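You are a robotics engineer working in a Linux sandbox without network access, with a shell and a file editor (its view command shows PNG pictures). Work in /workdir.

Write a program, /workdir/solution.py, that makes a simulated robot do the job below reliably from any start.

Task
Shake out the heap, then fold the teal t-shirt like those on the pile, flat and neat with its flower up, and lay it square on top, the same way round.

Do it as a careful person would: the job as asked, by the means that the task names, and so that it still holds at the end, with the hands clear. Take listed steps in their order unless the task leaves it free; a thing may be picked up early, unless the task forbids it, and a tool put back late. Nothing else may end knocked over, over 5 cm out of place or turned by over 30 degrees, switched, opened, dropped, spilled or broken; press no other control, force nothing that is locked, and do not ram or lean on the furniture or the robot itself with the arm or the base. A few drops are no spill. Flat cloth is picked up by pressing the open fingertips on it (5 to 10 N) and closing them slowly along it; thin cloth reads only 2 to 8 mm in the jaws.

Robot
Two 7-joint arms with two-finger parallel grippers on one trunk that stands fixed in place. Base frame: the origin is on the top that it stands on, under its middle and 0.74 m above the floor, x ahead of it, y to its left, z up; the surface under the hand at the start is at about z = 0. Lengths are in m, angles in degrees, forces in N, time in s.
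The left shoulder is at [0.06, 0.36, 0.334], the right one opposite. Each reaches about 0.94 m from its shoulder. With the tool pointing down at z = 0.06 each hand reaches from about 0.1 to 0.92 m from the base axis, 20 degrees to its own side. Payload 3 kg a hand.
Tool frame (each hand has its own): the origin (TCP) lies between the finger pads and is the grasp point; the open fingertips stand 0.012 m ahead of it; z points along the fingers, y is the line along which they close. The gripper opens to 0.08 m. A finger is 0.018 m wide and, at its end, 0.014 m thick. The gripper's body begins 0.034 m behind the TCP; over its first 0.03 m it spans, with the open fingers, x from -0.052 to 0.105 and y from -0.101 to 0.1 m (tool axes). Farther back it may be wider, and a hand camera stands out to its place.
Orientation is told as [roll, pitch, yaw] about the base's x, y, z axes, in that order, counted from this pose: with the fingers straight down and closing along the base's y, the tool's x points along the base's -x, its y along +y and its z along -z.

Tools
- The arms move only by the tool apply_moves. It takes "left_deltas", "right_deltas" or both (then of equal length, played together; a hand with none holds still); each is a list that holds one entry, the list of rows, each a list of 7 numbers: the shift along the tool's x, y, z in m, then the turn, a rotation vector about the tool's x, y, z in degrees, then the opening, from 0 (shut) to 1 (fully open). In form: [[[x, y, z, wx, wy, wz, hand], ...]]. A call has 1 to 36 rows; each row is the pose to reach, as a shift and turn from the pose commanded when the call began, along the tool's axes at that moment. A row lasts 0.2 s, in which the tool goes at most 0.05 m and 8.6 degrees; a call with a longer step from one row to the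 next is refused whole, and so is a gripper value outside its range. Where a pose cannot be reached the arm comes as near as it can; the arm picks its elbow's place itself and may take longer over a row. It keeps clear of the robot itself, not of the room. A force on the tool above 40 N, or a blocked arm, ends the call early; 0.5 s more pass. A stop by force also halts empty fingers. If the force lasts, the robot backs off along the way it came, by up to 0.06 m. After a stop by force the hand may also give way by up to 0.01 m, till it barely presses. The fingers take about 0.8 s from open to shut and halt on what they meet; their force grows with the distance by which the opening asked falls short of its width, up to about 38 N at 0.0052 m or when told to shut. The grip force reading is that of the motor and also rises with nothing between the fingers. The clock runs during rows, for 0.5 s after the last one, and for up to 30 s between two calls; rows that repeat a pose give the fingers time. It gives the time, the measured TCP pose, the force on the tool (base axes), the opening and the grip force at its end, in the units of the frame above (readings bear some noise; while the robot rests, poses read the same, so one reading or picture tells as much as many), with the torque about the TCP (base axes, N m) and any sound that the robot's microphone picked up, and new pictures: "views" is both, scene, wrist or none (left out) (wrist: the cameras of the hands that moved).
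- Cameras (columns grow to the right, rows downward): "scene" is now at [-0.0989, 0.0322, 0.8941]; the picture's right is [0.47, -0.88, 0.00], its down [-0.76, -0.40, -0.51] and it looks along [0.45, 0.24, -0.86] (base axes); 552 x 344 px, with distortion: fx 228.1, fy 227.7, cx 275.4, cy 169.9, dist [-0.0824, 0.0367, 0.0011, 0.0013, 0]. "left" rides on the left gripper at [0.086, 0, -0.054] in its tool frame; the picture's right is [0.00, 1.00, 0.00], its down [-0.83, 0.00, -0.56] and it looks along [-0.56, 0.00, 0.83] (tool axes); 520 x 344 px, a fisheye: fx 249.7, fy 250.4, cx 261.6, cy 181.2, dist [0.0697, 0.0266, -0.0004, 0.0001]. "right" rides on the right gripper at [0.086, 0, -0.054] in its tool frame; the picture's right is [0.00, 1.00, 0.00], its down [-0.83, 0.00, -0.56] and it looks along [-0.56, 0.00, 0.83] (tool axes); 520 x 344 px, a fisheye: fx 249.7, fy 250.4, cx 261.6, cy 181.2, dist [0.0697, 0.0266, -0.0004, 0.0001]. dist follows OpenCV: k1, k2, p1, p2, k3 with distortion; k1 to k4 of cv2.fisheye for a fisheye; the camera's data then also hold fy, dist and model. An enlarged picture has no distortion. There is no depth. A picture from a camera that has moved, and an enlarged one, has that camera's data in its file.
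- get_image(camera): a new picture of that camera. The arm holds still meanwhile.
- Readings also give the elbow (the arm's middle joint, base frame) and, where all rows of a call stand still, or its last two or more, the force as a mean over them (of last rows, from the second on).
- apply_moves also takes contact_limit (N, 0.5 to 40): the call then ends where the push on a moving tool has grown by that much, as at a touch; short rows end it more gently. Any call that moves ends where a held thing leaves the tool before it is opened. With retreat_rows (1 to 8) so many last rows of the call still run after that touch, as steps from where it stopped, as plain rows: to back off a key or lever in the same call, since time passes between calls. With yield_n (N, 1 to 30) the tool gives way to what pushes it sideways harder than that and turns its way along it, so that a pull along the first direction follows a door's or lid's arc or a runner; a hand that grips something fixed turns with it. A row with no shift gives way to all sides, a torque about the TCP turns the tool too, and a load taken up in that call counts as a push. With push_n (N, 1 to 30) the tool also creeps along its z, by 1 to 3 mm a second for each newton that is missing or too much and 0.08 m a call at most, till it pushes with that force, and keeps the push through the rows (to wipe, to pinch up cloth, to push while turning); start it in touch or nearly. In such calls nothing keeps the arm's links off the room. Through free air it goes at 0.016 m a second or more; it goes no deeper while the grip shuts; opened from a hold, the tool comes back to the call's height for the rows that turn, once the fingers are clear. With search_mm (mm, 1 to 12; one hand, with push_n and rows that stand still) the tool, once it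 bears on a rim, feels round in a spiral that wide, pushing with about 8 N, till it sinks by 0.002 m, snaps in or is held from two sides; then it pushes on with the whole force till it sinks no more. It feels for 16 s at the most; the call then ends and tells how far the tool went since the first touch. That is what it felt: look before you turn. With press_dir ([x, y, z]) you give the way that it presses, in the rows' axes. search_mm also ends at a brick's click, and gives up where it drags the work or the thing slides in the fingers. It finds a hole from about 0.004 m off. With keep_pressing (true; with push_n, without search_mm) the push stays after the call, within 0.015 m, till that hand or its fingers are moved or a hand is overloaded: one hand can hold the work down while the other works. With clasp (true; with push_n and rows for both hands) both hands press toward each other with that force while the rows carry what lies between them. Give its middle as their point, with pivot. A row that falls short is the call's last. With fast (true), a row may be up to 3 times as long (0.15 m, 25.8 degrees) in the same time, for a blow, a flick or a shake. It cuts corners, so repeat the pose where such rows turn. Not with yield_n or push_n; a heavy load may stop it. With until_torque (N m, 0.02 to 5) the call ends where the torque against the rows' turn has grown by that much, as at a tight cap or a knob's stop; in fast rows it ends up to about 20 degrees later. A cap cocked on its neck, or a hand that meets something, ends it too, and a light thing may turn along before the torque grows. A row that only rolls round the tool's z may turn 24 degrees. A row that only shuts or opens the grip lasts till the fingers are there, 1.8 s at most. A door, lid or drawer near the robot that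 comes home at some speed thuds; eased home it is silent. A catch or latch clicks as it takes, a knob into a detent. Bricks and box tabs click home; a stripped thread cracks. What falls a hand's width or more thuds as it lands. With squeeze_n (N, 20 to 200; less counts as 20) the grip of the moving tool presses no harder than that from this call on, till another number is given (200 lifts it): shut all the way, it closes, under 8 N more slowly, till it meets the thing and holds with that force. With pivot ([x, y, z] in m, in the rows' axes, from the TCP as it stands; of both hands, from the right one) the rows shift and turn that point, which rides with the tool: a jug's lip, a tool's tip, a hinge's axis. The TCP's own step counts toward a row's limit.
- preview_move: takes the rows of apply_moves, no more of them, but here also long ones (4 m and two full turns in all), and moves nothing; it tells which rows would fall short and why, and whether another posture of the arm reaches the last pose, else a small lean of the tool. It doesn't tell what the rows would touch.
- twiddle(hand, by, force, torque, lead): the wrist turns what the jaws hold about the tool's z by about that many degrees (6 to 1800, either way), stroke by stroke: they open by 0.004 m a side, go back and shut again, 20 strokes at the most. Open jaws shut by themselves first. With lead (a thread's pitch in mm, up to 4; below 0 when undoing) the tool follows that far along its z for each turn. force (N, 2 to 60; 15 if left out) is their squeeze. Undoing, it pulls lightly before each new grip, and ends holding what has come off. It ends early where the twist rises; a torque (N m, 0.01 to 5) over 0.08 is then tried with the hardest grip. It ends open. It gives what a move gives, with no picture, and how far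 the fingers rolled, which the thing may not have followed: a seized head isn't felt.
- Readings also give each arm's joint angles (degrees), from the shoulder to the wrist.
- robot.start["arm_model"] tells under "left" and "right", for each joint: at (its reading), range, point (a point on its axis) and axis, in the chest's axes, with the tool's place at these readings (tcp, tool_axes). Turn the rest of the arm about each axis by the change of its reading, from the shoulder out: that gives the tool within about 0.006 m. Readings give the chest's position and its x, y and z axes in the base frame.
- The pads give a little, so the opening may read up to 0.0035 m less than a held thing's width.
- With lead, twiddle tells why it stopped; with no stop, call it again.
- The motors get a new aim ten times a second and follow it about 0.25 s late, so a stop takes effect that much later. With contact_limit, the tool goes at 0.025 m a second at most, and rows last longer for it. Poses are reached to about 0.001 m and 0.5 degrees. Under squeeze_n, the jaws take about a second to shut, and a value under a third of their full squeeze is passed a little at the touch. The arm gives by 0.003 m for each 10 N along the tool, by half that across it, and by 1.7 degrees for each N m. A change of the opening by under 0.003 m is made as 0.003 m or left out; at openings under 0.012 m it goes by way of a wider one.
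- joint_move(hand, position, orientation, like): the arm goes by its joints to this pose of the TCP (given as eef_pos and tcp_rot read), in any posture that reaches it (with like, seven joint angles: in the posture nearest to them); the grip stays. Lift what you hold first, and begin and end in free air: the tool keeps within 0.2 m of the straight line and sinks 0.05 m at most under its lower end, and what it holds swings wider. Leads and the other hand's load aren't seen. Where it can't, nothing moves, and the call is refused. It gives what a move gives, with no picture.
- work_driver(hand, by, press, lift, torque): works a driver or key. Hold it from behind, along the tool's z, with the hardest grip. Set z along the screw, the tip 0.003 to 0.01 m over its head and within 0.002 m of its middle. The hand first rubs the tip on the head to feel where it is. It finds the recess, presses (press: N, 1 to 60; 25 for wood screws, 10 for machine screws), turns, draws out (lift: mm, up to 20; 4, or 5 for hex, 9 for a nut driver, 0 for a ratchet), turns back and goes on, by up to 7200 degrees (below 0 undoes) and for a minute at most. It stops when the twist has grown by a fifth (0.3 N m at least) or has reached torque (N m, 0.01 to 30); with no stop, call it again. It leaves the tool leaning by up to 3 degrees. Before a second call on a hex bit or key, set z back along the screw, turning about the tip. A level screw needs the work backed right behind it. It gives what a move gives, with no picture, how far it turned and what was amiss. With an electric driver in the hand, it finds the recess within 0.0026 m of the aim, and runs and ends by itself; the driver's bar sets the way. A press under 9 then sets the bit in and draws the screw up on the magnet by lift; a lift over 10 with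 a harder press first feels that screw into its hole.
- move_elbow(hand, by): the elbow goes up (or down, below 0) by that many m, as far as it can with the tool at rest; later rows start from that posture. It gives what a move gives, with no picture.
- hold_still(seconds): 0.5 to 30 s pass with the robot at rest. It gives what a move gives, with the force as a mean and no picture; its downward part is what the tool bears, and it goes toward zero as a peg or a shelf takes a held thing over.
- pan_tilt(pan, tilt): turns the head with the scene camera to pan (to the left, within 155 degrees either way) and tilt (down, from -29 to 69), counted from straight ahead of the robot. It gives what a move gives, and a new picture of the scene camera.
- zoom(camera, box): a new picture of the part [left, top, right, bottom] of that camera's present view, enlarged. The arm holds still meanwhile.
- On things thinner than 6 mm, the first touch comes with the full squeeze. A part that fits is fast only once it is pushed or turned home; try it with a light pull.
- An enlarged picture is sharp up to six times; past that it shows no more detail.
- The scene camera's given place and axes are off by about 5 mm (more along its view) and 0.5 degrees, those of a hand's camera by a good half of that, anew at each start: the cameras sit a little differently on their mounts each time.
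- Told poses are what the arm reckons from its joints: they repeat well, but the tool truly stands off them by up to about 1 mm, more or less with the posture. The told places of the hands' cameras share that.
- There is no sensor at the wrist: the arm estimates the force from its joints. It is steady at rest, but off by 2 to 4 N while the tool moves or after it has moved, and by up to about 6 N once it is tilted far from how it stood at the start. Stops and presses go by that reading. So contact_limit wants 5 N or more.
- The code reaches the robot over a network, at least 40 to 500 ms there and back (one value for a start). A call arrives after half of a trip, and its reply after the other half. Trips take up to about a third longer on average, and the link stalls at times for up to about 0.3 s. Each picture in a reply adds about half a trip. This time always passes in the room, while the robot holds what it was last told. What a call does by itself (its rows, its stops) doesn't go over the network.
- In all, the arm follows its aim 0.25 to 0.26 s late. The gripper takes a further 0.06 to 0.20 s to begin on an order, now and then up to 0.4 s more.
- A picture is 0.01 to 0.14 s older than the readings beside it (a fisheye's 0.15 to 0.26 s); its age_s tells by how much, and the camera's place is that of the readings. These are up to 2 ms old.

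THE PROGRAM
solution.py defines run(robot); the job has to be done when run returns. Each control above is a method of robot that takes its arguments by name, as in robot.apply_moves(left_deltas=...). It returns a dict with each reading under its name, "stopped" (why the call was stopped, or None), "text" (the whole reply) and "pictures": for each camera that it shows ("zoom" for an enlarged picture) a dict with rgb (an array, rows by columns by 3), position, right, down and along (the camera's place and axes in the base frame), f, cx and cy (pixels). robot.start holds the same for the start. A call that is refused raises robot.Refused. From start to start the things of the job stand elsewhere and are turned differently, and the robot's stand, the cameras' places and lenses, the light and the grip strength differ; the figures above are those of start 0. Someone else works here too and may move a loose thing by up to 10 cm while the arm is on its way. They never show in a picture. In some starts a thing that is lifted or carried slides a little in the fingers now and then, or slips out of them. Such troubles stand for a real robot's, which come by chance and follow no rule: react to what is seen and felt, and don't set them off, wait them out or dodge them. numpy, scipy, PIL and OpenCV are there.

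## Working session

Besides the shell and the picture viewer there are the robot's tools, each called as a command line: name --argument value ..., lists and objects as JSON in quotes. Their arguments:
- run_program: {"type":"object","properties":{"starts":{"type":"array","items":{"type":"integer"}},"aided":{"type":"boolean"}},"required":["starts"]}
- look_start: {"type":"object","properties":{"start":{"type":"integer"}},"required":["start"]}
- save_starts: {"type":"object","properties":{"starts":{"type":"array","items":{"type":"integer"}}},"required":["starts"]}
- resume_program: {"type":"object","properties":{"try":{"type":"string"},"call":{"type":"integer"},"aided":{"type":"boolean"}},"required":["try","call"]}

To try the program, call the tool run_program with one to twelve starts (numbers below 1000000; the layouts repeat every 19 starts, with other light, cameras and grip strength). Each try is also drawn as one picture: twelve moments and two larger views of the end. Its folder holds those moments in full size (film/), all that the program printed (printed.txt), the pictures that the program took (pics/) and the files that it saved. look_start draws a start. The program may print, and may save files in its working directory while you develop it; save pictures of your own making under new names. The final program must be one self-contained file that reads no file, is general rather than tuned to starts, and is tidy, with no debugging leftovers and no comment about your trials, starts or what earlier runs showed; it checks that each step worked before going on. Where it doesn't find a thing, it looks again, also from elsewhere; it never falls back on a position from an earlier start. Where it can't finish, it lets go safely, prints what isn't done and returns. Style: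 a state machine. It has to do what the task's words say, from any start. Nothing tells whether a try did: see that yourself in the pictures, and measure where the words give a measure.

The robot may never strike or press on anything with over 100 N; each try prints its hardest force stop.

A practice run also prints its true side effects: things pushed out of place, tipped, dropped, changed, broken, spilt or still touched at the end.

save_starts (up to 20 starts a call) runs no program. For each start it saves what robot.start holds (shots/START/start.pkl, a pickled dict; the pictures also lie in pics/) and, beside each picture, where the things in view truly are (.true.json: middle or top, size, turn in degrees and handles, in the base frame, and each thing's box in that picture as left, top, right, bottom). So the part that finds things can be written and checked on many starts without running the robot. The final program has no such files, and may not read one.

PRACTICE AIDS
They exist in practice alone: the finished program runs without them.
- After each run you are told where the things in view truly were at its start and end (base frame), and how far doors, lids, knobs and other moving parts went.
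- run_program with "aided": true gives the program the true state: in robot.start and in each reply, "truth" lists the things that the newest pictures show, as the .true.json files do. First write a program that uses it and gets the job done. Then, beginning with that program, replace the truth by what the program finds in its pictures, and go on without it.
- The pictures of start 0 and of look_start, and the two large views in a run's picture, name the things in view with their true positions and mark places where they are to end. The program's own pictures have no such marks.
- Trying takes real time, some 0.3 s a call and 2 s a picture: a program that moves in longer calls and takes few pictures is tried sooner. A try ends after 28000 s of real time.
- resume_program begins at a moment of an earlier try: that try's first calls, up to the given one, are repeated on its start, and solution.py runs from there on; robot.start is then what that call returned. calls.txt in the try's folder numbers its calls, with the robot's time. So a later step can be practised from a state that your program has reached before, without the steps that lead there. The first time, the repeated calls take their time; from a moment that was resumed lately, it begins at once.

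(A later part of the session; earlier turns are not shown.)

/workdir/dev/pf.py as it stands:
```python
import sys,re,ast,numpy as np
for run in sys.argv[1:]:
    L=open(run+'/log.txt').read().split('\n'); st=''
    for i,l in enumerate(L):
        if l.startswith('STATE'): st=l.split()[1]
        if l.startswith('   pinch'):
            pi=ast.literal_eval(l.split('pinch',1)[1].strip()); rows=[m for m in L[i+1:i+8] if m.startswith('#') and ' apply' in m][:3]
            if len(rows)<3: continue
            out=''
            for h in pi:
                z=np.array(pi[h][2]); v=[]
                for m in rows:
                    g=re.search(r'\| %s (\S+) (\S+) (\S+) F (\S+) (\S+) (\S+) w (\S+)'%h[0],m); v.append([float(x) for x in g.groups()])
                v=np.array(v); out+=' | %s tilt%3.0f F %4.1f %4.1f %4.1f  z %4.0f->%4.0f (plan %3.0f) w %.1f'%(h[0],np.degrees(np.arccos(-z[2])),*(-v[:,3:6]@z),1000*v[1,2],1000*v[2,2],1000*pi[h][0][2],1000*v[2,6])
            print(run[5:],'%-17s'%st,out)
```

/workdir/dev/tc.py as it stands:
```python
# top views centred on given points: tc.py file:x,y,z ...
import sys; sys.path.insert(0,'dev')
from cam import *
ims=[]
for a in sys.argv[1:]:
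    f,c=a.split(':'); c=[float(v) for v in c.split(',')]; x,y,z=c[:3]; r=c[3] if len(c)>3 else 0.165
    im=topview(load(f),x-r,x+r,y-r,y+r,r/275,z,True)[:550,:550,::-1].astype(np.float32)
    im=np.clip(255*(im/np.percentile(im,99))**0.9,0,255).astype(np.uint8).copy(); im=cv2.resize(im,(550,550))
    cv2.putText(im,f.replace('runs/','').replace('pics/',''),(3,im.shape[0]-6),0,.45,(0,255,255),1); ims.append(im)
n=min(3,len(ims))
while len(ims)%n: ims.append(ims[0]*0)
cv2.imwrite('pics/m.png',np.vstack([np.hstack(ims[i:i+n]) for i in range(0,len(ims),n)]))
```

run_program --starts '[66,68,69,72,76,78,67,70,74,77,81,83]' --aided true

```text
start 66: the program ran to its end; ended at 449 s after 201 calls; force stops 0; side effects: tee is still touched; picture: runs/042_start66/film.png
truly, at the start (base frame, m): teal t-shirt middle [0.212, -0.191, 0.032], its own corners (two of the hem, then the upper outer ends) [[0.133, -0.195, 0.001], [0.205, -0.186, 0.001], [0.262, -0.289, 0.001], [0.157, -0.114, 0.001]], the middle of its top edge [0.296, -0.213, 0.005], 20% lying open
truly, at the end (base frame, m): teal t-shirt middle [0.451, -0.129, 0.553], its own corners (two of the hem, then the upper outer ends) [[0.503, -0.082, 0.473], [0.518, -0.111, 0.477], [0.465, -0.155, 0.434], [0.38, -0.12, 0.507]], the middle of its top edge [0.545, -0.115, 0.598], 14% lying open; purple cloth middle [0.517, 0.384, 0.016], its own corners [[0.483, 0.496, 0.001], [0.429, 0.361, 0.013], [0.491, 0.226, 0.022], [0.628, 0.407, 0.001]], 37% lying open; folded teal t-shirt middle [0.245, 0.2, 0.031], turned -106.0 degrees; folded teal t-shirt middle [0.255, 0.201, 0.01], turned -108.0 degrees; window handle middle [0.779, -0.393, 0.587], turned to 0.0 degrees (shut 0.0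, open 90.0)
truly, parts that move: window handle turns from 0 (shut) to 90 (open) degrees: 0 at the start, 0 to 0 on the way, 0 at the end
examine: the shirt is not to be seen
fold_side: a pinch came up empty
check_packet: the packet is not square
The shirt lies folded on the pile.

start 68: the program ran to its end; ended at 244 s after 115 calls; force stops 0; side effects: tee is still touched; picture: runs/042_start68/film.png
truly, at the start (base frame, m): teal t-shirt middle [0.212, 0.109, 0.032], its own corners (two of the hem, then the upper outer ends) [[0.133, 0.105, 0.001], [0.205, 0.114, 0.001], [0.261, 0.011, 0.001], [0.157, 0.186, 0.001]], the middle of its top edge [0.296, 0.087, 0.005], 20% lying open; window handle middle [0.779, -0.093, 0.587], turned to 0.0 degrees (shut 0.0, open 90.0); folded teal t-shirt middle [0.248, 0.52, 0.031], turned -97.0 degrees; purple cloth middle [0.517, 0.684, 0.016], its own corners [[0.483, 0.796, 0.001], [0.429, 0.661, 0.013], [0.491, 0.526, 0.022], [0.628, 0.707, 0.001]], 37% lying open; folded teal t-shirt middle [0.258, 0.516, 0.01], turned -99.0 degrees
truly, at the end (base frame, m): teal t-shirt middle [0.446, -0.005, 0.533], its own corners (two of the hem, then the upper outer ends) [[0.524, 0.051, 0.464], [0.47, 0.026, 0.42], [0.459, -0.02, 0.386], [0.384, -0.019, 0.53]], the middle of its top edge [0.414, -0.072, 0.46], 12% lying open; window handle middle [0.779, -0.093, 0.587], turned to 0.0 degrees (shut 0.0, open 90.0); folded teal t-shirt middle [0.248, 0.52, 0.031], turned -97.0 degrees; folded teal t-shirt middle [0.258, 0.516, 0.01], turned -99.0 degrees
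truly, parts that move: window handle turns from 0 (shut) to 90 (open) degrees: 0 at the start, 0 to 0 on the way, 0 at the end
fold_side: the sides are not folded to the pile's width
The shirt lies folded on the pile.

start 69: the program ran to its end; ended at 210 s after 98 calls; force stops 0; side effects: tee is still touched; picture: runs/042_start69/film.png
truly, at the start (base frame, m): teal t-shirt middle [0.209, -0.187, 0.035], its own corners (two of the hem, then the upper outer ends) [[0.216, -0.143, 0.001], [0.236, -0.193, 0.002], [0.219, -0.302, 0.001], [0.151, -0.147, 0.001]], the middle of its top edge [0.208, -0.216, 0.056], 18% lying open
truly, at the end (base frame, m): teal t-shirt middle [0.465, -0.153, 0.525], its own corners (two of the hem, then the upper outer ends) [[0.512, -0.198, 0.376], [0.401, -0.183, 0.388], [0.476, -0.114, 0.441], [0.551, -0.123, 0.451]], the middle of its top edge [0.474, -0.181, 0.515], 15% lying open; window handle middle [0.779, -0.393, 0.587], turned to 0.0 degrees (shut 0.0, open 90.0)
truly, parts that move: window handle turns from 0 (shut) to 90 (open) degrees: 0 at the start, 0 to 0 on the way, 0 at the end
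examine: the hem does not come to lie open
The shirt lies folded on the pile.

start 72: the program ran to its end; ended at 267 s after 126 calls; force stops 0; side effects: none; picture: runs/042_start72/film.png
truly, at the start (base frame, m): teal t-shirt middle [0.106, 0.091, 0.032], its own corners (two of the hem, then the upper outer ends) [[0.185, 0.095, 0.001], [0.113, 0.086, 0.001], [0.057, 0.189, 0.001], [0.161, 0.014, 0.001]], the middle of its top edge [0.022, 0.113, 0.005], 21% lying open; purple cloth middle [0.417, 0.684, 0.016], its own corners [[0.383, 0.796, 0.001], [0.329, 0.661, 0.013], [0.391, 0.526, 0.022], [0.528, 0.707, 0.001]], 37% lying open; folded teal t-shirt middle [0.106, 0.573, 0.031], turned -121.0 degrees; folded teal t-shirt middle [0.115, 0.576, 0.01], turned -123.0 degrees
truly, at the end (base frame, m): teal t-shirt middle [0.105, 0.588, 0.053], its own corners (two of the hem, then the upper outer ends) [[0.183, 0.584, 0.054], [0.171, 0.531, 0.052], [0.114, 0.573, 0.054], [0.168, 0.678, 0.036]], the middle of its top edge [0.199, 0.515, 0.043], 30% lying open; window handle middle [0.679, -0.093, 0.587], turned to 0.0 degrees (shut 0.0, open 90.0)
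truly, parts that move: window handle turns from 0 (shut) to 90 (open) degrees: 0 at the start, 0 to 0 on the way, 0 at the end
The shirt lies folded on the pile.

start 76: the program ran to its end; ended at 308 s after 135 calls; force stops 0; side effects: tee is still touched; picture: runs/042_start76/film.png
truly, at the start (base frame, m): teal t-shirt middle [0.209, 0.113, 0.035], its own corners (two of the hem, then the upper outer ends) [[0.216, 0.157, 0.001], [0.236, 0.107, 0.002], [0.219, -0.003, 0.001], [0.151, 0.153, 0.001]], the middle of its top edge [0.208, 0.083, 0.056], 18% lying open; folded teal t-shirt middle [0.163, 0.562, 0.031], turned -107.0 degrees; folded teal t-shirt middle [0.173, 0.563, 0.01], turned -110.0 degrees; purple cloth middle [0.518, 0.683, 0.016], its own corners [[0.483, 0.795, 0.001], [0.429, 0.661, 0.013], [0.491, 0.526, 0.022], [0.628, 0.707, 0.001]], 37% lying open
truly, at the end (base frame, m): teal t-shirt middle [0.454, 0.0, 0.513], its own corners (two of the hem, then the upper outer ends) [[0.483, 0.012, 0.402], [0.529, -0.023, 0.391], [0.443, -0.07, 0.393], [0.45, 0.049, 0.413]], the middle of its top edge [0.43, -0.068, 0.479], 14% lying open; window handle middle [0.779, -0.094, 0.587], turned to 0.0 degrees (shut 0.0, open 90.0)
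truly, parts that move: window handle turns from 0 (shut) to 90 (open) degrees: 0 at the start, 0 to 0 on the way, 0 at the end
fold_half: a pinch came up empty
fold_half: a pinch came up empty
fold_half: a pinch came up empty
The shirt lies folded on the pile.

start 78: the program ran to its end; ended at 299 s after 108 calls; force stops 0; side effects: tee is still touched; picture: runs/042_start78/film.png
truly, at the start (base frame, m): teal t-shirt middle [0.209, 0.113, 0.035], its own corners (two of the hem, then the upper outer ends) [[0.216, 0.157, 0.001], [0.236, 0.107, 0.002], [0.219, -0.003, 0.001], [0.151, 0.153, 0.001]], the middle of its top edge [0.208, 0.083, 0.056], 18% lying open; folded teal t-shirt middle [0.226, 0.519, 0.031], turned -84.0 degrees; folded teal t-shirt middle [0.238, 0.527, 0.01], turned -87.0 degrees; purple cloth middle [0.518, 0.683, 0.016], its own corners [[0.483, 0.795, 0.001], [0.429, 0.661, 0.013], [0.491, 0.526, 0.022], [0.628, 0.707, 0.001]], 37% lying open
truly, at the end (base frame, m): teal t-shirt middle [0.439, -0.008, 0.482], its own corners (two of the hem, then the upper outer ends) [[0.401, 0.045, 0.442], [0.513, 0.025, 0.547], [0.453, -0.03, 0.374], [0.417, 0.044, 0.308]], the middle of its top edge [0.47, -0.077, 0.455], 12% lying open; window handle middle [0.779, -0.094, 0.587], turned to 0.0 degrees (shut 0.0, open 90.0); folded teal t-shirt middle [0.226, 0.519, 0.031], turned -84.0 degrees; folded teal t-shirt middle [0.238, 0.527, 0.01], turned -87.0 degrees
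truly, parts that move: window handle turns from 0 (shut) to 90 (open) degrees: 0 at the start, 0 to 0 on the way, 0 at the end
examine: the hem does not come to lie open
The shirt lies folded on the pile.

start 67: the program ran to its end; ended at 399 s after 156 calls; force stops 0; side effects: tee is still touched; picture: runs/042_start67/film.png
truly, at the start (base frame, m): teal t-shirt middle [0.209, -0.187, 0.035], its own corners (two of the hem, then the upper outer ends) [[0.216, -0.143, 0.001], [0.236, -0.193, 0.002], [0.219, -0.302, 0.001], [0.151, -0.147, 0.001]], the middle of its top edge [0.208, -0.216, 0.056], 18% lying open
truly, at the end (base frame, m): teal t-shirt middle [0.452, -0.183, 0.59], its own corners (two of the hem, then the upper outer ends) [[0.509, -0.109, 0.627], [0.516, -0.159, 0.466], [0.508, -0.185, 0.612], [0.376, -0.18, 0.501]], the middle of its top edge [0.538, -0.112, 0.627], 13% lying open; purple cloth middle [0.517, 0.384, 0.016], its own corners [[0.483, 0.496, 0.001], [0.429, 0.361, 0.013], [0.491, 0.226, 0.022], [0.628, 0.407, 0.001]], 37% lying open; window handle middle [0.779, -0.393, 0.587], turned to 0.0 degrees (shut 0.0, open 90.0); folded teal t-shirt middle [0.223, 0.153, 0.031], turned -111.0 degrees; folded teal t-shirt middle [0.233, 0.157, 0.01], turned -114.0 degrees
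truly, parts that move: window handle turns from 0 (shut) to 90 (open) degrees: 0 at the start, 0 to 0 on the way, 0 at the end
check_packet: the packet is not square
The shirt lies folded on the pile.

start 70: the program ran to its end; ended at 273 s after 128 calls; force stops 0; side effects: none; picture: runs/042_start70/film.png
truly, at the start (base frame, m): teal t-shirt middle [0.212, 0.109, 0.032], its own corners (two of the hem, then the upper outer ends) [[0.133, 0.105, 0.001], [0.205, 0.114, 0.001], [0.261, 0.011, 0.001], [0.157, 0.186, 0.001]], the middle of its top edge [0.296, 0.087, 0.005], 20% lying open; folded teal t-shirt middle [0.183, 0.562, 0.031], turned -95.0 degrees; folded teal t-shirt middle [0.193, 0.56, 0.01], turned -98.0 degrees; purple cloth middle [0.517, 0.684, 0.016], its own corners [[0.483, 0.796, 0.001], [0.429, 0.661, 0.013], [0.491, 0.526, 0.022], [0.628, 0.707, 0.001]], 37% lying open
truly, at the end (base frame, m): teal t-shirt middle [0.169, 0.556, 0.054], its own corners (two of the hem, then the upper outer ends) [[0.249, 0.567, 0.051], [0.238, 0.478, 0.052], [0.195, 0.509, 0.049], [0.21, 0.594, 0.05]], the middle of its top edge [0.283, 0.531, 0.043], 30% lying open
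truly, parts that move: window handle turns from 0 (shut) to 90 (open) degrees: 0 at the start, 0 to 0 on the way, 0 at the end
The shirt lies folded on the pile.

start 74: the program ran to its end; ended at 295 s after 133 calls; force stops 0; side effects: none; picture: runs/042_start74/film.png
truly, at the start (base frame, m): teal t-shirt middle [0.112, 0.109, 0.032], its own corners (two of the hem, then the upper outer ends) [[0.033, 0.105, 0.001], [0.105, 0.114, 0.001], [0.161, 0.011, 0.001], [0.057, 0.186, 0.001]], the middle of its top edge [0.196, 0.087, 0.005], 20% lying open; purple cloth middle [0.417, 0.684, 0.016], its own corners [[0.383, 0.796, 0.001], [0.329, 0.661, 0.013], [0.391, 0.526, 0.022], [0.528, 0.707, 0.001]], 37% lying open; folded teal t-shirt middle [0.16, 0.569, 0.031], turned -98.0 degrees; folded teal t-shirt middle [0.17, 0.565, 0.01], turned -100.0 degrees
truly, at the end (base frame, m): teal t-shirt middle [0.153, 0.567, 0.054], its own corners (two of the hem, then the upper outer ends) [[0.232, 0.583, 0.051], [0.235, 0.516, 0.051], [0.159, 0.491, 0.059], [0.195, 0.569, 0.046]], the middle of its top edge [0.268, 0.559, 0.043], 30% lying open; window handle middle [0.679, -0.093, 0.587], turned to 0.0 degrees (shut 0.0, open 90.0)
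truly, parts that move: window handle turns from 0 (shut) to 90 (open) degrees: 0 at the start, 0 to 0 on the way, 0 at the end
The shirt lies folded on the pile.

start 77: the program ran to its end; ended at 258 s after 120 calls; force stops 0; side effects: tee is still touched; picture: runs/042_start77/film.png
truly, at the start (base frame, m): teal t-shirt middle [0.209, 0.113, 0.035], its own corners (two of the hem, then the upper outer ends) [[0.216, 0.157, 0.001], [0.236, 0.107, 0.002], [0.219, -0.002, 0.001], [0.151, 0.153, 0.001]], the middle of its top edge [0.208, 0.084, 0.056], 18% lying open; folded teal t-shirt middle [0.249, 0.513, 0.031], turned -102.0 degrees; purple cloth middle [0.517, 0.684, 0.016], its own corners [[0.483, 0.796, 0.001], [0.429, 0.661, 0.013], [0.491, 0.526, 0.022], [0.628, 0.707, 0.001]], 37% lying open; folded teal t-shirt middle [0.258, 0.511, 0.01], turned -104.0 degrees
truly, at the end (base frame, m): teal t-shirt middle [0.445, -0.004, 0.59], its own corners (two of the hem, then the upper outer ends) [[0.5, 0.078, 0.624], [0.498, 0.027, 0.464], [0.489, 0.021, 0.622], [0.373, -0.006, 0.47]], the middle of its top edge [0.495, 0.087, 0.627], 13% lying open; window handle middle [0.779, -0.093, 0.587], turned to 0.0 degrees (shut 0.0, open 90.0); folded teal t-shirt middle [0.249, 0.513, 0.031], turned -102.0 degrees; folded teal t-shirt middle [0.258, 0.511, 0.01], turned -104.0 degrees
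truly, parts that move: window handle turns from 0 (shut) to 90 (open) degrees: 0 at the start, 0 to 0 on the way, 0 at the end
check_packet: the packet is not square
The shirt lies folded on the pile.

start 81: the program ran to its end; ended at 264 s after 122 calls; force stops 0; side effects: tee is still touched; picture: runs/042_start81/film.png
truly, at the start (base frame, m): teal t-shirt middle [0.209, 0.087, 0.035], its own corners (two of the hem, then the upper outer ends) [[0.202, 0.043, 0.001], [0.182, 0.093, 0.002], [0.199, 0.203, 0.001], [0.267, 0.047, 0.001]], the middle of its top edge [0.21, 0.117, 0.056], 18% lying open; folded teal t-shirt middle [0.259, 0.552, 0.031], turned -75.0 degrees; purple cloth middle [0.518, 0.683, 0.016], its own corners [[0.483, 0.795, 0.001], [0.429, 0.661, 0.013], [0.491, 0.526, 0.022], [0.628, 0.707, 0.001]], 37% lying open; folded teal t-shirt middle [0.269, 0.564, 0.01], turned -77.0 degrees
truly, at the end (base frame, m): teal t-shirt middle [0.443, 0.0, 0.543], its own corners (two of the hem, then the upper outer ends) [[0.369, -0.002, 0.356], [0.433, -0.01, 0.363], [0.472, 0.022, 0.621], [0.449, 0.009, 0.452]], the middle of its top edge [0.533, 0.061, 0.609], 12% lying open; window handle middle [0.779, -0.094, 0.587], turned to 0.0 degrees (shut 0.0, open 90.0); folded teal t-shirt middle [0.259, 0.552, 0.031], turned -75.0 degrees; folded teal t-shirt middle [0.269, 0.564, 0.01], turned -77.0 degrees
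truly, parts that move: window handle turns from 0 (shut) to 90 (open) degrees: 0 at the start, 0 to 0 on the way, 0 at the end
check_packet: the packet is not square
The shirt lies folded on the pile.

start 83: the program ran to its end; ended at 231 s after 96 calls; force stops 0; side effects: tee is still touched; picture: runs/042_start83/film.png
truly, at the start (base frame, m): teal t-shirt middle [0.212, -0.191, 0.032], its own corners (two of the hem, then the upper outer ends) [[0.133, -0.195, 0.001], [0.205, -0.186, 0.001], [0.262, -0.289, 0.001], [0.157, -0.114, 0.001]], the middle of its top edge [0.296, -0.213, 0.005], 20% lying open
truly, at the end (base frame, m): teal t-shirt middle [0.448, -0.187, 0.369], its own corners (two of the hem, then the upper outer ends) [[0.456, -0.198, 0.627], [0.489, -0.2, 0.368], [0.506, -0.26, 0.165], [0.493, -0.151, 0.324]], the middle of its top edge [0.382, -0.113, 0.233], 12% lying open; window handle middle [0.779, -0.393, 0.587], turned to 0.0 degrees (shut 0.0, open 90.0)
truly, parts that move: window handle turns from 0 (shut) to 90 (open) degrees: 0 at the start, 0 to 0 on the way, 0 at the end
spread_by_hem: a move was stopped (stopped in row 11 (right hand): the held thing left the tool; the commanded pose is now the measured one)
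The shirt lies folded on the pile.
```

```bash
cd /workdir; python3 dev/td.py runs/042_*; for r in runs/042_*; do echo == $r; grep -E "excess|as_folded|PRINT|flowers" $r/log.txt | sed -n '2,30p' | cut -c1-170; done
```

```text
042_start70 tow l tilt 22 pile  -5 held [-84.  78.] FR RR RL FL [[-8, 10], [-19, -3], [-14, -23], [10, -8]] top 0.076 neck [102. -22.]  0.025
042_start72 tow l tilt 17 pile -31 held [-19. 138.] FR RR RL FL [[105, 84], [78, 124], [52, 99], [72, 47]] top 0.072 neck [178. 105.]  0.131
042_start72 nudge l tilt 31 pile -31 held [-84. -89.] FR RR RL FL [[18, 4], [-13, 5], [-19, 10], [-2, -15]] top 0.080 neck [109.  -2.]  0.005
042_start74 tow l tilt 18 pile  -8 held [-60. 109.] FR RR RL FL [[45, 37], [18, 42], [12, 18], [47, 39]] top 0.079 neck [123.  36.]  0.041
042_start74 nudge l tilt 46 pile  -8 held [-72. -79.] FR RR RL FL [[26, -4], [-11, 9], [-20, 10], [4, -7]] top 0.076 neck [108.   5.]  0.008
== runs/042_start66
   flowers [[[0.205, 0.218], -15, 1.0]]
   as_folded Frame([0.139, 0.234] -15deg 0.223x0.185) [0.204, 0.218] 40.919 0.038
PRINT examine: the shirt is not to be seen
   as_folded Frame([0.14, 0.234] -15deg 0.223x0.185) [0.205, 0.218] 40.537 0.038
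   as_folded Frame([0.14, 0.234] -15deg 0.223x0.185) [0.205, 0.218] 40.537 0.038
PRINT fold_side: a pinch came up empty
   excess 1.0 allow 0.0 u0 0.316 [12, 12, 8]
   excess 1.0 allow 0.0 u0 0.03 [8, 9, 10]
   excess 1.0 allow 0.0 u0 0.03 [7, 10, 12, 11, 12, 14, 13, 10, 5, 4, 2, -2]
   excess -1.0 allow -0.003 u0 0.03 [7, 9, 9]
   excess -1.0 allow -0.003 u0 0.316 [-1, 0, 2]
   excess -1.0 allow -0.003 u0 0.03 [9, 12, 8, 9, 7, 4, 2, -2, -5, -5, -9, -15]
   as_folded None [0.443, -0.118] 33.381 0.046
   flowers [[[0.443, -0.118], -6, 0.89]]
PRINT check_packet: the packet is not square
   as_folded Frame([0.139, 0.234] -15deg 0.223x0.185) [0.204, 0.217] 40.466 0.038
   as_folded Frame([0.139, 0.234] -15deg 0.223x0.185) [0.204, 0.217] 40.466 0.038
PRINT The shirt lies folded on the pile.
== runs/042_start67
   flowers [[[0.18, 0.174], -20, 0.99]]
   as_folded Frame([0.116, 0.194] -20deg 0.223x0.184) [0.18, 0.171] 45.383 0.037
   excess 1.0 allow 0.0 u0 0.324 [22, 22, 22]
   excess 1.0 allow 0.0 u0 0.041 [-25, -16, -9]
   excess 1.0 allow 0.0 u0 0.03 [-25, -26, -15, -9, -1, 0, 0, -1, -2, -4, -7, -8]
   excess -1.0 allow 0.003 u0 0.03 [20, 24, 25]
   excess -1.0 allow 0.003 u0 0.324 [11, 11, 11]
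   excess -1.0 allow 0.003 u0 0.03 [-28, -22, -18, -14, -10, -8, -8, -9, -9, -8, -9, -9]
   as_folded None [0.468, -0.216] 37.47 0.044
   flowers [[[0.468, -0.216], 15, 0.95]]
PRINT check_packet: the packet is not square
   as_folded Frame([0.116, 0.194] -20deg 0.223x0.184) [0.18, 0.172] 45.344 0.037
   as_folded Frame([0.116, 0.194] -20deg 0.223x0.184) [0.18, 0.172] 45.344 0.037
PRINT The shirt lies folded on the pile.
== runs/042_start68
   flowers [[[0.205, 0.522], -6, 0.98]]
   as_folded Frame([0.137, 0.532] -7deg 0.221x0.183) [0.205, 0.524] 46.693 0.037
   excess 1.0 allow 0.0 u0 0.318 [-3, -3, -3]
   excess 1.0 allow 0.0 u0 0.03 [-4, -5, 0]
   excess 1.0 allow 0.0 u0 0.03 [-1, 2, 4, 4, 4, 4, 1, 0, -2, -4, -6, -7]
   excess -1.0 allow 0.003 u0 0.03 [-15, -12, -4]
   excess -1.0 allow 0.003 u0 0.318 [-6, -5, -4]
   excess -1.0 allow 0.003 u0 0.03 [-6, -6, -3, -3, -4, -6, -8, -9, -11, -11, -13, -17]
PRINT fold_side: the sides are not folded to the pile's width
   as_folded Frame([0.136, 0.531] -6deg 0.222x0.182) [0.203, 0.525] 45.145 0.037
   as_folded Frame([0.136, 0.531] -6deg 0.222x0.182) [0.203, 0.525] 45.145 0.037
PRINT The shirt lies folded on the pile.
== runs/042_start69
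   flowers [[[0.203, 0.171], 7, 0.99]]
   as_folded Frame([0.137, 0.159] 7deg 0.222x0.183) [0.203, 0.169] 45.364 0.037
PRINT examine: the hem does not come to lie open
   as_folded Frame([0.137, 0.158] 7deg 0.222x0.183) [0.204, 0.169] 45.439 0.037
   as_folded Frame([0.137, 0.158] 7deg 0.222x0.183) [0.204, 0.169] 45.439 0.037
PRINT The shirt lies folded on the pile.
== runs/042_start70
   flowers [[[0.14, 0.566], -4, 0.98]]
   as_folded Frame([0.074, 0.573] -4deg 0.221x0.182) [0.141, 0.568] 45.848 0.037
   excess 1.0 allow 0.0 u0 0.318 [1, 2, 3]
   excess 1.0 allow 0.0 u0 0.03 [15, 15, 14]
   excess 1.0 allow 0.0 u0 0.03 [9, 4, 0, 1, 0, -4, -8, -10, -11, -12, -13, -13]
   excess -1.0 allow 0.008 u0 0.032 [-2, -4, -5]
   excess -1.0 allow 0.008 u0 0.318 [0, 2, 11]
   excess -1.0 allow 0.008 u0 0.03 [0, -1, 0, -1, 0, 1, 1, -2, -4, -3, -4, -6]
   as_folded Frame([0.407, 0.011] -3deg 0.222x0.185) [0.491, 0.005] 42.988 0.036
   flowers [[[0.491, 0.005], -1, 0.94]]
   as_folded Frame([0.074, 0.573] -5deg 0.221x0.182) [0.141, 0.567] 46.357 0.037
   as_folded Frame([0.074, 0.573] -5deg 0.221x0.182) [0.141, 0.567] 46.357 0.037
   flowers [[[0.15, 0.561], -11, 0.95]]
PRINT The shirt lies folded on the pile.
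== runs/042_start72
   as_folded Frame([0.01, 0.63] -31deg 0.222x0.181) [0.065, 0.597] 41.822 0.037
   flowers [[[0.066, 0.596], -29, 0.99]]
   as_folded Frame([0.01, 0.63] -31deg 0.222x0.181) [0.065, 0.597] 41.822 0.037
   excess 1.0 allow 0.0 u0 0.325 [0, -1, -1]
   excess 1.0 allow 0.0 u0 0.032 [5, 7, 8]
   excess 1.0 allow 0.0 u0 0.03 [1, 5, 5, 7, 7, 5, 5, 3, 3, 2, 2, -1]
   excess -1.0 allow -0.001 u0 0.044 [-11, -13, -10]
   excess -1.0 allow -0.001 u0 0.325 [-2, -2, -2]
   excess -1.0 allow -0.001 u0 0.03 [-6, -8, -6, -5, -6, -8, -10, -10, -10, -9, -8, -8]
   as_folded Frame([0.339, 0.004] -2deg 0.229x0.186) [0.428, -0.001] 42.518 0.036
   flowers [[[0.428, -0.001], -5, 0.92]]
   as_folded Frame([0.009, 0.627] -31deg 0.218x0.181) [0.068, 0.592] 42.292 0.036
   as_folded Frame([0.009, 0.627] -31deg 0.218x0.181) [0.068, 0.592] 42.292 0.036
   flowers [[[0.202, 0.619], -19, 0.95], [[0.07, 0.596], -28, 0.79]]
   flowers [[[0.08, 0.581], -31, 0.92]]
PRINT The shirt lies folded on the pile.
== runs/042_start74
   flowers [[[0.117, 0.573], -7, 0.98]]
   as_folded Frame([0.051, 0.584] -7deg 0.223x0.182) [0.117, 0.576] 47.321 0.037
   excess 1.0 allow 0.0 u0 0.323 [8, 8, 8]
   excess 1.0 allow 0.0 u0 0.037 [21, 21, 22]
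   excess 1.0 allow 0.0 u0 0.03 [-7, -5, -2, 0, 2, 2, 2, 2, 2, 1, 1, -3]
   excess -1.0 allow -0.0 u0 0.038 [18, 15, 12]
   excess -1.0 allow -0.0 u0 0.323 [8, 9, 10]
   excess -1.0 allow -0.0 u0 0.03 [1, 0, 0, 3, 5, 4, 1, -3, 1, 4, 1, -4]
   as_folded Frame([0.315, 0.052] -9deg 0.227x0.192) [0.405, 0.038] 43.654 0.039
   flowers [[[0.405, 0.038], -7, 0.92]]
   as_folded Frame([0.05, 0.583] -7deg 0.221x0.182) [0.118, 0.575] 48.425 0.037
   as_folded Frame([0.05, 0.583] -7deg 0.221x0.182) [0.118, 0.575] 48.425 0.037
   flowers [[[0.169, 0.608], -6, 0.99]]
   flowers [[[0.134, 0.568], -3, 0.86]]
PRINT The shirt lies folded on the pile.
== runs/042_start76
   flowers [[[0.122, 0.574], -16, 0.98]]
   as_folded Frame([0.059, 0.595] -17deg 0.222x0.182) [0.122, 0.576] 41.868 0.036
   excess 1.0 allow 0.0 u0 0.329 [6, 3, 3]
   excess 1.0 allow 0.0 u0 0.035 [5, 10, 12]
   excess 1.0 allow 0.0 u0 0.03 [-5, -4, 0, 4, 4, 3, 2, 1, -2, -2, -5, -9]
   excess -1.0 allow 0.002 u0 0.044 [5, 12, 18]
   excess -1.0 allow 0.002 u0 0.329 [24, 23, 20]
   excess -1.0 allow 0.002 u0 0.03 [8, -1, 0, -2, -6, -10, -14, -18, -23, -25, -27, -32]
PRINT fold_half: a pinch came up empty
PRINT fold_half: a pinch came up empty
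PRINT fold_half: a pinch came up empty
   as_folded Frame([0.059, 0.596] -17deg 0.220x0.182) [0.123, 0.576] 42.97 0.036
   as_folded Frame([0.059, 0.596] -17deg 0.220x0.182) [0.123, 0.576] 42.97 0.036
PRINT The shirt lies folded on the pile.
== runs/042_start77
   flowers [[[0.207, 0.52], -11, 0.98]]
   as_folded Frame([0.141, 0.535] -11deg 0.219x0.182) [0.208, 0.521] 38.508 0.037
   excess 1.0 allow 0.0 u0 0.324 [-9, -10, -2]
   excess 1.0 allow 0.0 u0 0.043 [13, 16, 17]
   excess 1.0 allow 0.0 u0 0.03 [4, 7, 8, 8, 8, 4, 1, -2, -6, -9, -8, -10]
   excess -1.0 allow 0.005 u0 0.03 [0, -4, -8]
   excess -1.0 allow 0.005 u0 0.324 [12, 11, 10]
   excess -1.0 allow 0.005 u0 0.03 [-2, -5, -2, 0, 2, 2, 2, 1, 0, -1, -3, -5]
   as_folded None [0.463, -0.028] 29.541 0.045
   flowers [[[0.463, -0.028], 20, 0.66]]
PRINT check_packet: the packet is not square
   as_folded Frame([0.141, 0.533] -11deg 0.220x0.182) [0.207, 0.521] 37.874 0.036
   as_folded Frame([0.141, 0.533] -11deg 0.220x0.182) [0.207, 0.521] 37.874 0.036
PRINT The shirt lies folded on the pile.
== runs/042_start78
   flowers [[[0.181, 0.516], 6, 0.98]]
   as_folded Frame([0.115, 0.511] 5deg 0.216x0.180) [0.181, 0.517] 41.818 0.036
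PRINT examine: the hem does not come to lie open
   as_folded Frame([0.115, 0.51] 6deg 0.217x0.180) [0.182, 0.516] 41.578 0.036
   as_folded Frame([0.115, 0.51] 6deg 0.217x0.180) [0.182, 0.516] 41.578 0.036
PRINT The shirt lies folded on the pile.
== runs/042_start81
   flowers [[[0.219, 0.536], 16, 0.97]]
   as_folded Frame([0.155, 0.519] 15deg 0.218x0.180) [0.219, 0.537] 50.922 0.036
   excess 1.0 allow 0.0 u0 0.324 [-1, 0, -1]
   excess 1.0 allow 0.0 u0 0.037 [0, -1, 0]
   excess 1.0 allow 0.0 u0 0.03 [-4, -3, -2, 0, -2, -2, -4, -7, -9, -10, -10, -13]
   excess -1.0 allow 0.007 u0 0.032 [-12, -4, 3]
   excess -1.0 allow 0.007 u0 0.324 [0, -1, -1]
   excess -1.0 allow 0.007 u0 0.03 [-6, -5, -5, -2, 0, -2, -2, -6, -6, -8, -10, -12]
   as_folded None [0.467, -0.023] 37.425 0.037
   flowers [[[0.467, -0.023], 10, 0.8]]
PRINT check_packet: the packet is not square
   as_folded Frame([0.153, 0.519] 16deg 0.219x0.180) [0.216, 0.537] 49.322 0.036
   as_folded Frame([0.153, 0.519] 16deg 0.219x0.180) [0.216, 0.537] 49.322 0.036
PRINT The shirt lies folded on the pile.
== runs/042_start83
   flowers [[[0.17, 0.14], 18, 1.0]]
   as_folded Frame([0.105, 0.115] 18deg 0.224x0.185) [0.17, 0.138] 44.046 0.038
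PRINT spread_by_hem: a move was stopped (stopped in row 11 (right hand): the held thing left the tool; the commanded pose is now the measured one)
PRINT The shirt lies folded on the pile.
```

```bash
cd /workdir; python3 dev/sd.py runs/042_* 2>&1 | cut -c1-200; python3 dev/pk.py | grep ^042; python3 dev/pf.py runs/042_* | grep -E "half|tow|nudge"
```

```text
runs/042_start66 ['183_right.png', '194_right.png', '206_right.png'] L 0.423
    l u322 v 165->  42 yaw   -3 tilt 20 | r u 37 v 140->  55 yaw   -3 tilt 10 | [] 
      before  143  151  156  156  164  170  164  135 
      after    96  101  104  104   99   96   94   90   neck moved 1 other moved -1 0 1
    r u323 v 168->  31 yaw   -3 tilt 10 | l u 37 v 139->  54 yaw   -3 tilt 10 | [] 
      before  143  147  148  148  173  173  172  148 
      after    97   96   93   90   86   83   78   75   neck moved -3 other moved 3 2 1
runs/042_start67 ['129_right.png', '143_right.png', '159_right.png'] L 0.429
    l u325 v 162->  14 yaw   -8 tilt 20 | r u 41 v 134->  58 yaw  -20 tilt 20 | [] 
      before  136  155  154  153  154  167  167  167 
      after    63   75   89   90   89   87   84   84   neck moved 3 other moved 0 2 -1
    r u325 v 227-> -18 yaw    4 tilt 10 | l u 30 v 145->  17 yaw    4 tilt 20 | [['0.0024', '0.0032']] 
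      before  150  153  153  152  208  231  173  147 
      after    60   72   82   83   85   85   84   86   neck moved -2 other moved -14 -4 1
runs/042_start68 ['095_right.png', '109_right.png', '122_right.png'] L 0.423
    l u318 v 182->  21 yaw  -11 tilt 20 | r u 30 v 143->  48 yaw  -11 tilt 20 | [] 
      before  149  159  160  160  189  187  180  140 
      after    87   92   94   91   88   84   83   84   neck moved -0 other moved 1 1 2
    r u318 v 191->  16 yaw   13 tilt 20 | l u 30 v 144->  48 yaw   13 tilt 20 | [] 
      before  149  152  153  155  183  196  177  128 
      after    82   86   84   83   81   80   78   76   neck moved -0 other moved 4 6 5
runs/042_start70 ['102_right.png', '115_right.png', '128_right.png'] L 0.423
    l u319 v 187->  16 yaw  -25 tilt 20 | r u 30 v 142->  49 yaw  -13 tilt 20 | [] 
      before  147  154  156  158  176  192  181  132 
      after    97   88   87   81   78   78   77   77   neck moved -1 other moved -1 1 3
    r u319 v 175->  39 yaw   11 tilt 20 | l u 32 v 139->  52 yaw   11 tilt 20 | [] 
      before  145  154  153  154  183  180  185  135 
      after    88   90   93   95   92   93   92   92   neck moved 3 other moved 6 3 6
runs/042_start72 ['087_right.png', '099_right.png', '116_right.png'] L 0.430
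    l u325 v 195->   5 yaw   -4 tilt  0 | r u 32 v 136->  53 yaw   -4 tilt 20 | [] 
      before  139  156  160  161  190  201  176  135 
      after    88   93   94   94   93   92   90   90   neck moved 4 other moved 0 1 -1
    r u325 v 170->  29 yaw  176 tilt 10 | l u 44 v 139->  51 yaw    8 tilt 20 | [] 
      before  144  152  151  151  171  175  177  160 
      after    81   81   80   78   77   80   81   81   neck moved 6 other moved 0 3 6
runs/042_start74 ['095_right.png', '110_right.png', '123_right.png'] L 0.428
    l u323 v 196->   6 yaw   -0 tilt 10 | r u 37 v 143->  21 yaw   -0 tilt 20 | [] 
      before  147  157  161  160  191  203  180  146 
      after    81   86   91   91   91   92   90   87   neck moved 4 other moved -4 1 2
    r u323 v 160->  42 yaw  180 tilt 10 | l u 38 v 143->  49 yaw   12 tilt 20 | [] 
      before  146  154  152  149  158  162  167  128 
      after    88   90   93   90   87   94   85   86   neck moved -1 other moved -6 -1 3
runs/042_start76 ['088_right.png', '102_right.png', '116_right.png'] L 0.434
    l u330 v 191->  11 yaw  -15 tilt 20 | r u 35 v 139->  51 yaw  -15 tilt 20 | [] 
      before  147  160  158  159  184  195  190  158 
      after    82   88   93   91   88   87   83   82   neck moved -0 other moved 0 0 -2
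    r u329 v 199-> -22 yaw   21 tilt 20 | l u 44 v 146->  46 yaw    9 tilt 20 | [] 
      before  147  155  155  155  173  203  186  160 
      after    95   88   83   76   69   67   64   61   neck moved -18 other moved 3 -7 -18
runs/042_start77 ['086_right.png', '100_right.png', '115_right.png'] L 0.429
    l u324 v 167->  36 yaw  -19 tilt 20 | r u 44 v 143->  48 yaw   -7 tilt 20 | [] 
      before  144  148  144  139  141  172  167  149 
      after    91   97   95   90   84   83   82   81   neck moved -32 other moved -0 -1 -1
    r u324 v 206->   4 yaw   29 tilt 20 | l u 30 v 148->  44 yaw   17 tilt 20 | [] 
      before  153  158  162  164  187  212  177  116 
      after    85   87   93   94   93   93   90   89   neck moved 4 other moved 0 1 0
runs/042_start81 ['090_right.png', '104_right.png', '117_right.png'] L 0.429
    l u324 v 181->  20 yaw  -10 tilt 20 | r u 37 v 137->  51 yaw  -10 tilt 20 | [] 
      before  141  150  153  153  181  186  171  151 
      after    82   85   86   84   81   79   78   76   neck moved -4 other moved 2 2 -1
    r u323 v 188->  21 yaw   26 tilt 20 | l u 33 v 139->  51 yaw   14 tilt 20 | [] 
      before  144  154  156  158  180  193  190  146 
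      after    81   84   90   90   87   86   85   83   neck moved 2 other moved 2 2 2
042_start66/pics/219_right.png 0.475,-0.124 iso 0.89 r 0.0323 fa 0.00334 1 None
042_start67/pics/172_right.png 0.491,-0.184 iso 0.95 r 0.0329 fa 0.00375 1 None
042_start70/pics/142_right.png 0.512,0.008 iso 0.94 r 0.0337 fa 0.00430 1 L 0.222 W 0.185 fill 0.885 fl u 0.084 v -0.002
042_start72/pics/129_right.png 0.446,-0.004 iso 0.92 r 0.0336 fa 0.00425 1 L 0.229 W 0.186 fill 0.856 fl u 0.089 v -0.003
042_start74/pics/138_right.png 0.422,0.034 iso 0.92 r 0.0337 fa 0.00437 1 L 0.227 W 0.192 fill 0.897 fl u 0.091 v 0.001
042_start77/pics/128_right.png 0.486,-0.002 iso 0.66 r 0.0308 fa 0.00295 1 None
042_start81/pics/123_right.png 0.425,0.030 iso 0.23 r 0.0677 fa 0.00156 0 None
042_start81/pics/131_right.png 0.489,-0.000 iso 0.80 r 0.0320 fa 0.00374 1 None
042_start66 fold_half          | l tilt  5 F  2.2  1.1 10.0  z   20->  17 (plan  16) w 3.5 | r tilt 45 F  1.8  0.5 13.8  z   29->  17 (plan  19) w 2.2
042_start67 fold_half          | l tilt  5 F  2.3  2.2 10.8  z   26->  15 (plan  16) w 2.4 | r tilt 30 F  1.3  1.3  5.7  z   30->  18 (plan  19) w 3.5
042_start70 fold_half          | l tilt 16 F -0.3  1.6  6.6  z   25->  17 (plan  18) w 3.9 | r tilt 45 F -2.2 -1.6  7.1  z   28->  18 (plan  19) w 3.6
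042_start70 tow                | l tilt 17 F  1.3  0.5  8.9  z   32->  21 (plan  19) w 6.0
042_start72 fold_half          | l tilt 16 F  1.7  0.8  9.1  z   27->  17 (plan  18) w 6.1 | r tilt 45 F -1.1  0.1  9.1  z   29->  17 (plan  19) w 2.7
042_start72 tow                | l tilt 17 F -1.3 -0.3  4.3  z   33->  20 (plan  19) w 8.5
042_start72 nudge              | l tilt 31 F -1.4  0.3  5.7  z   75->  62 (plan  58) w 5.4
042_start74 fold_half          | l tilt 30 F  1.6  3.4 12.4  z   25->  18 (plan  19) w 4.1 | r tilt  5 F  1.8  1.1  8.5  z   28->  16 (plan  16) w 4.6
042_start74 tow                | l tilt 17 F  1.4  1.8  6.6  z   34->  20 (plan  19) w 6.4
042_start74 nudge              | l tilt 46 F  2.6  1.6  8.8  z   75->  62 (plan  58) w 7.6
042_start76 fold_half          | l tilt 16 F  1.6  1.3  9.6  z   26->  17 (plan  18) w 0.0 | r tilt 45 F  2.2  2.0  4.8  z   29->  18 (plan  19) w 2.0
042_start76 fold_half          | l tilt  5 F  1.3  1.6 10.1  z   23->  16 (plan  16) w 3.2 | r tilt 45 F  2.0  2.5  2.2  z   28->  19 (plan  19) w 0.0
042_start76 fold_half          | l tilt  5 F  0.6  1.4  8.8  z   23->  16 (plan  16) w 4.4 | r tilt 45 F  2.3  2.2  3.1  z   29->  19 (plan  19) w 0.0
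042_start77 fold_half          | l tilt 16 F  0.1  0.7  7.6  z   29->  16 (plan  18) w 1.8 | r tilt 45 F  0.2  0.6  8.6  z   26->  18 (plan  19) w 3.2
042_start81 fold_half          | l tilt  5 F  1.3  1.8  8.1  z   22->  16 (plan  16) w 3.5 | r tilt 45 F  1.1  0.2  7.9  z   29->  18 (plan  19) w 2.9
```

```bash
cd /workdir; python3 dev/tc.py runs/042_start66/pics/206_right.png:0.44,-0.14,0.006,0.26 runs/042_start67/pics/159_right.png:0.44,-0.19,0.006,0.26 runs/042_start77/pics/115_right.png:0.44,0,0.006,0.26 runs/042_start66/pics/219_right.png:0.475,-0.124,0.021 runs/042_start67/pics/172_right.png:0.491,-0.184,0.021 runs/042_start77/pics/128_right.png:0.486,0,0.021; cp pics/m.png pics/m1.png; python3 dev/tc.py runs/042_start81/pics/117_right.png:0.44,0,0.006,0.26 runs/042_start76/pics/116_right.png:0.44,0,0.006,0.26 runs/042_start70/pics/128_right.png:0.44,0,0.006,0.26 runs/042_start81/pics/131_right.png:0.489,0,0.021 runs/042_start68/pics/122_right.png:0.44,0,0.006,0.26 runs/042_start70/pics/142_right.png:0.512,0,0.021
```

```text
(no output)
```

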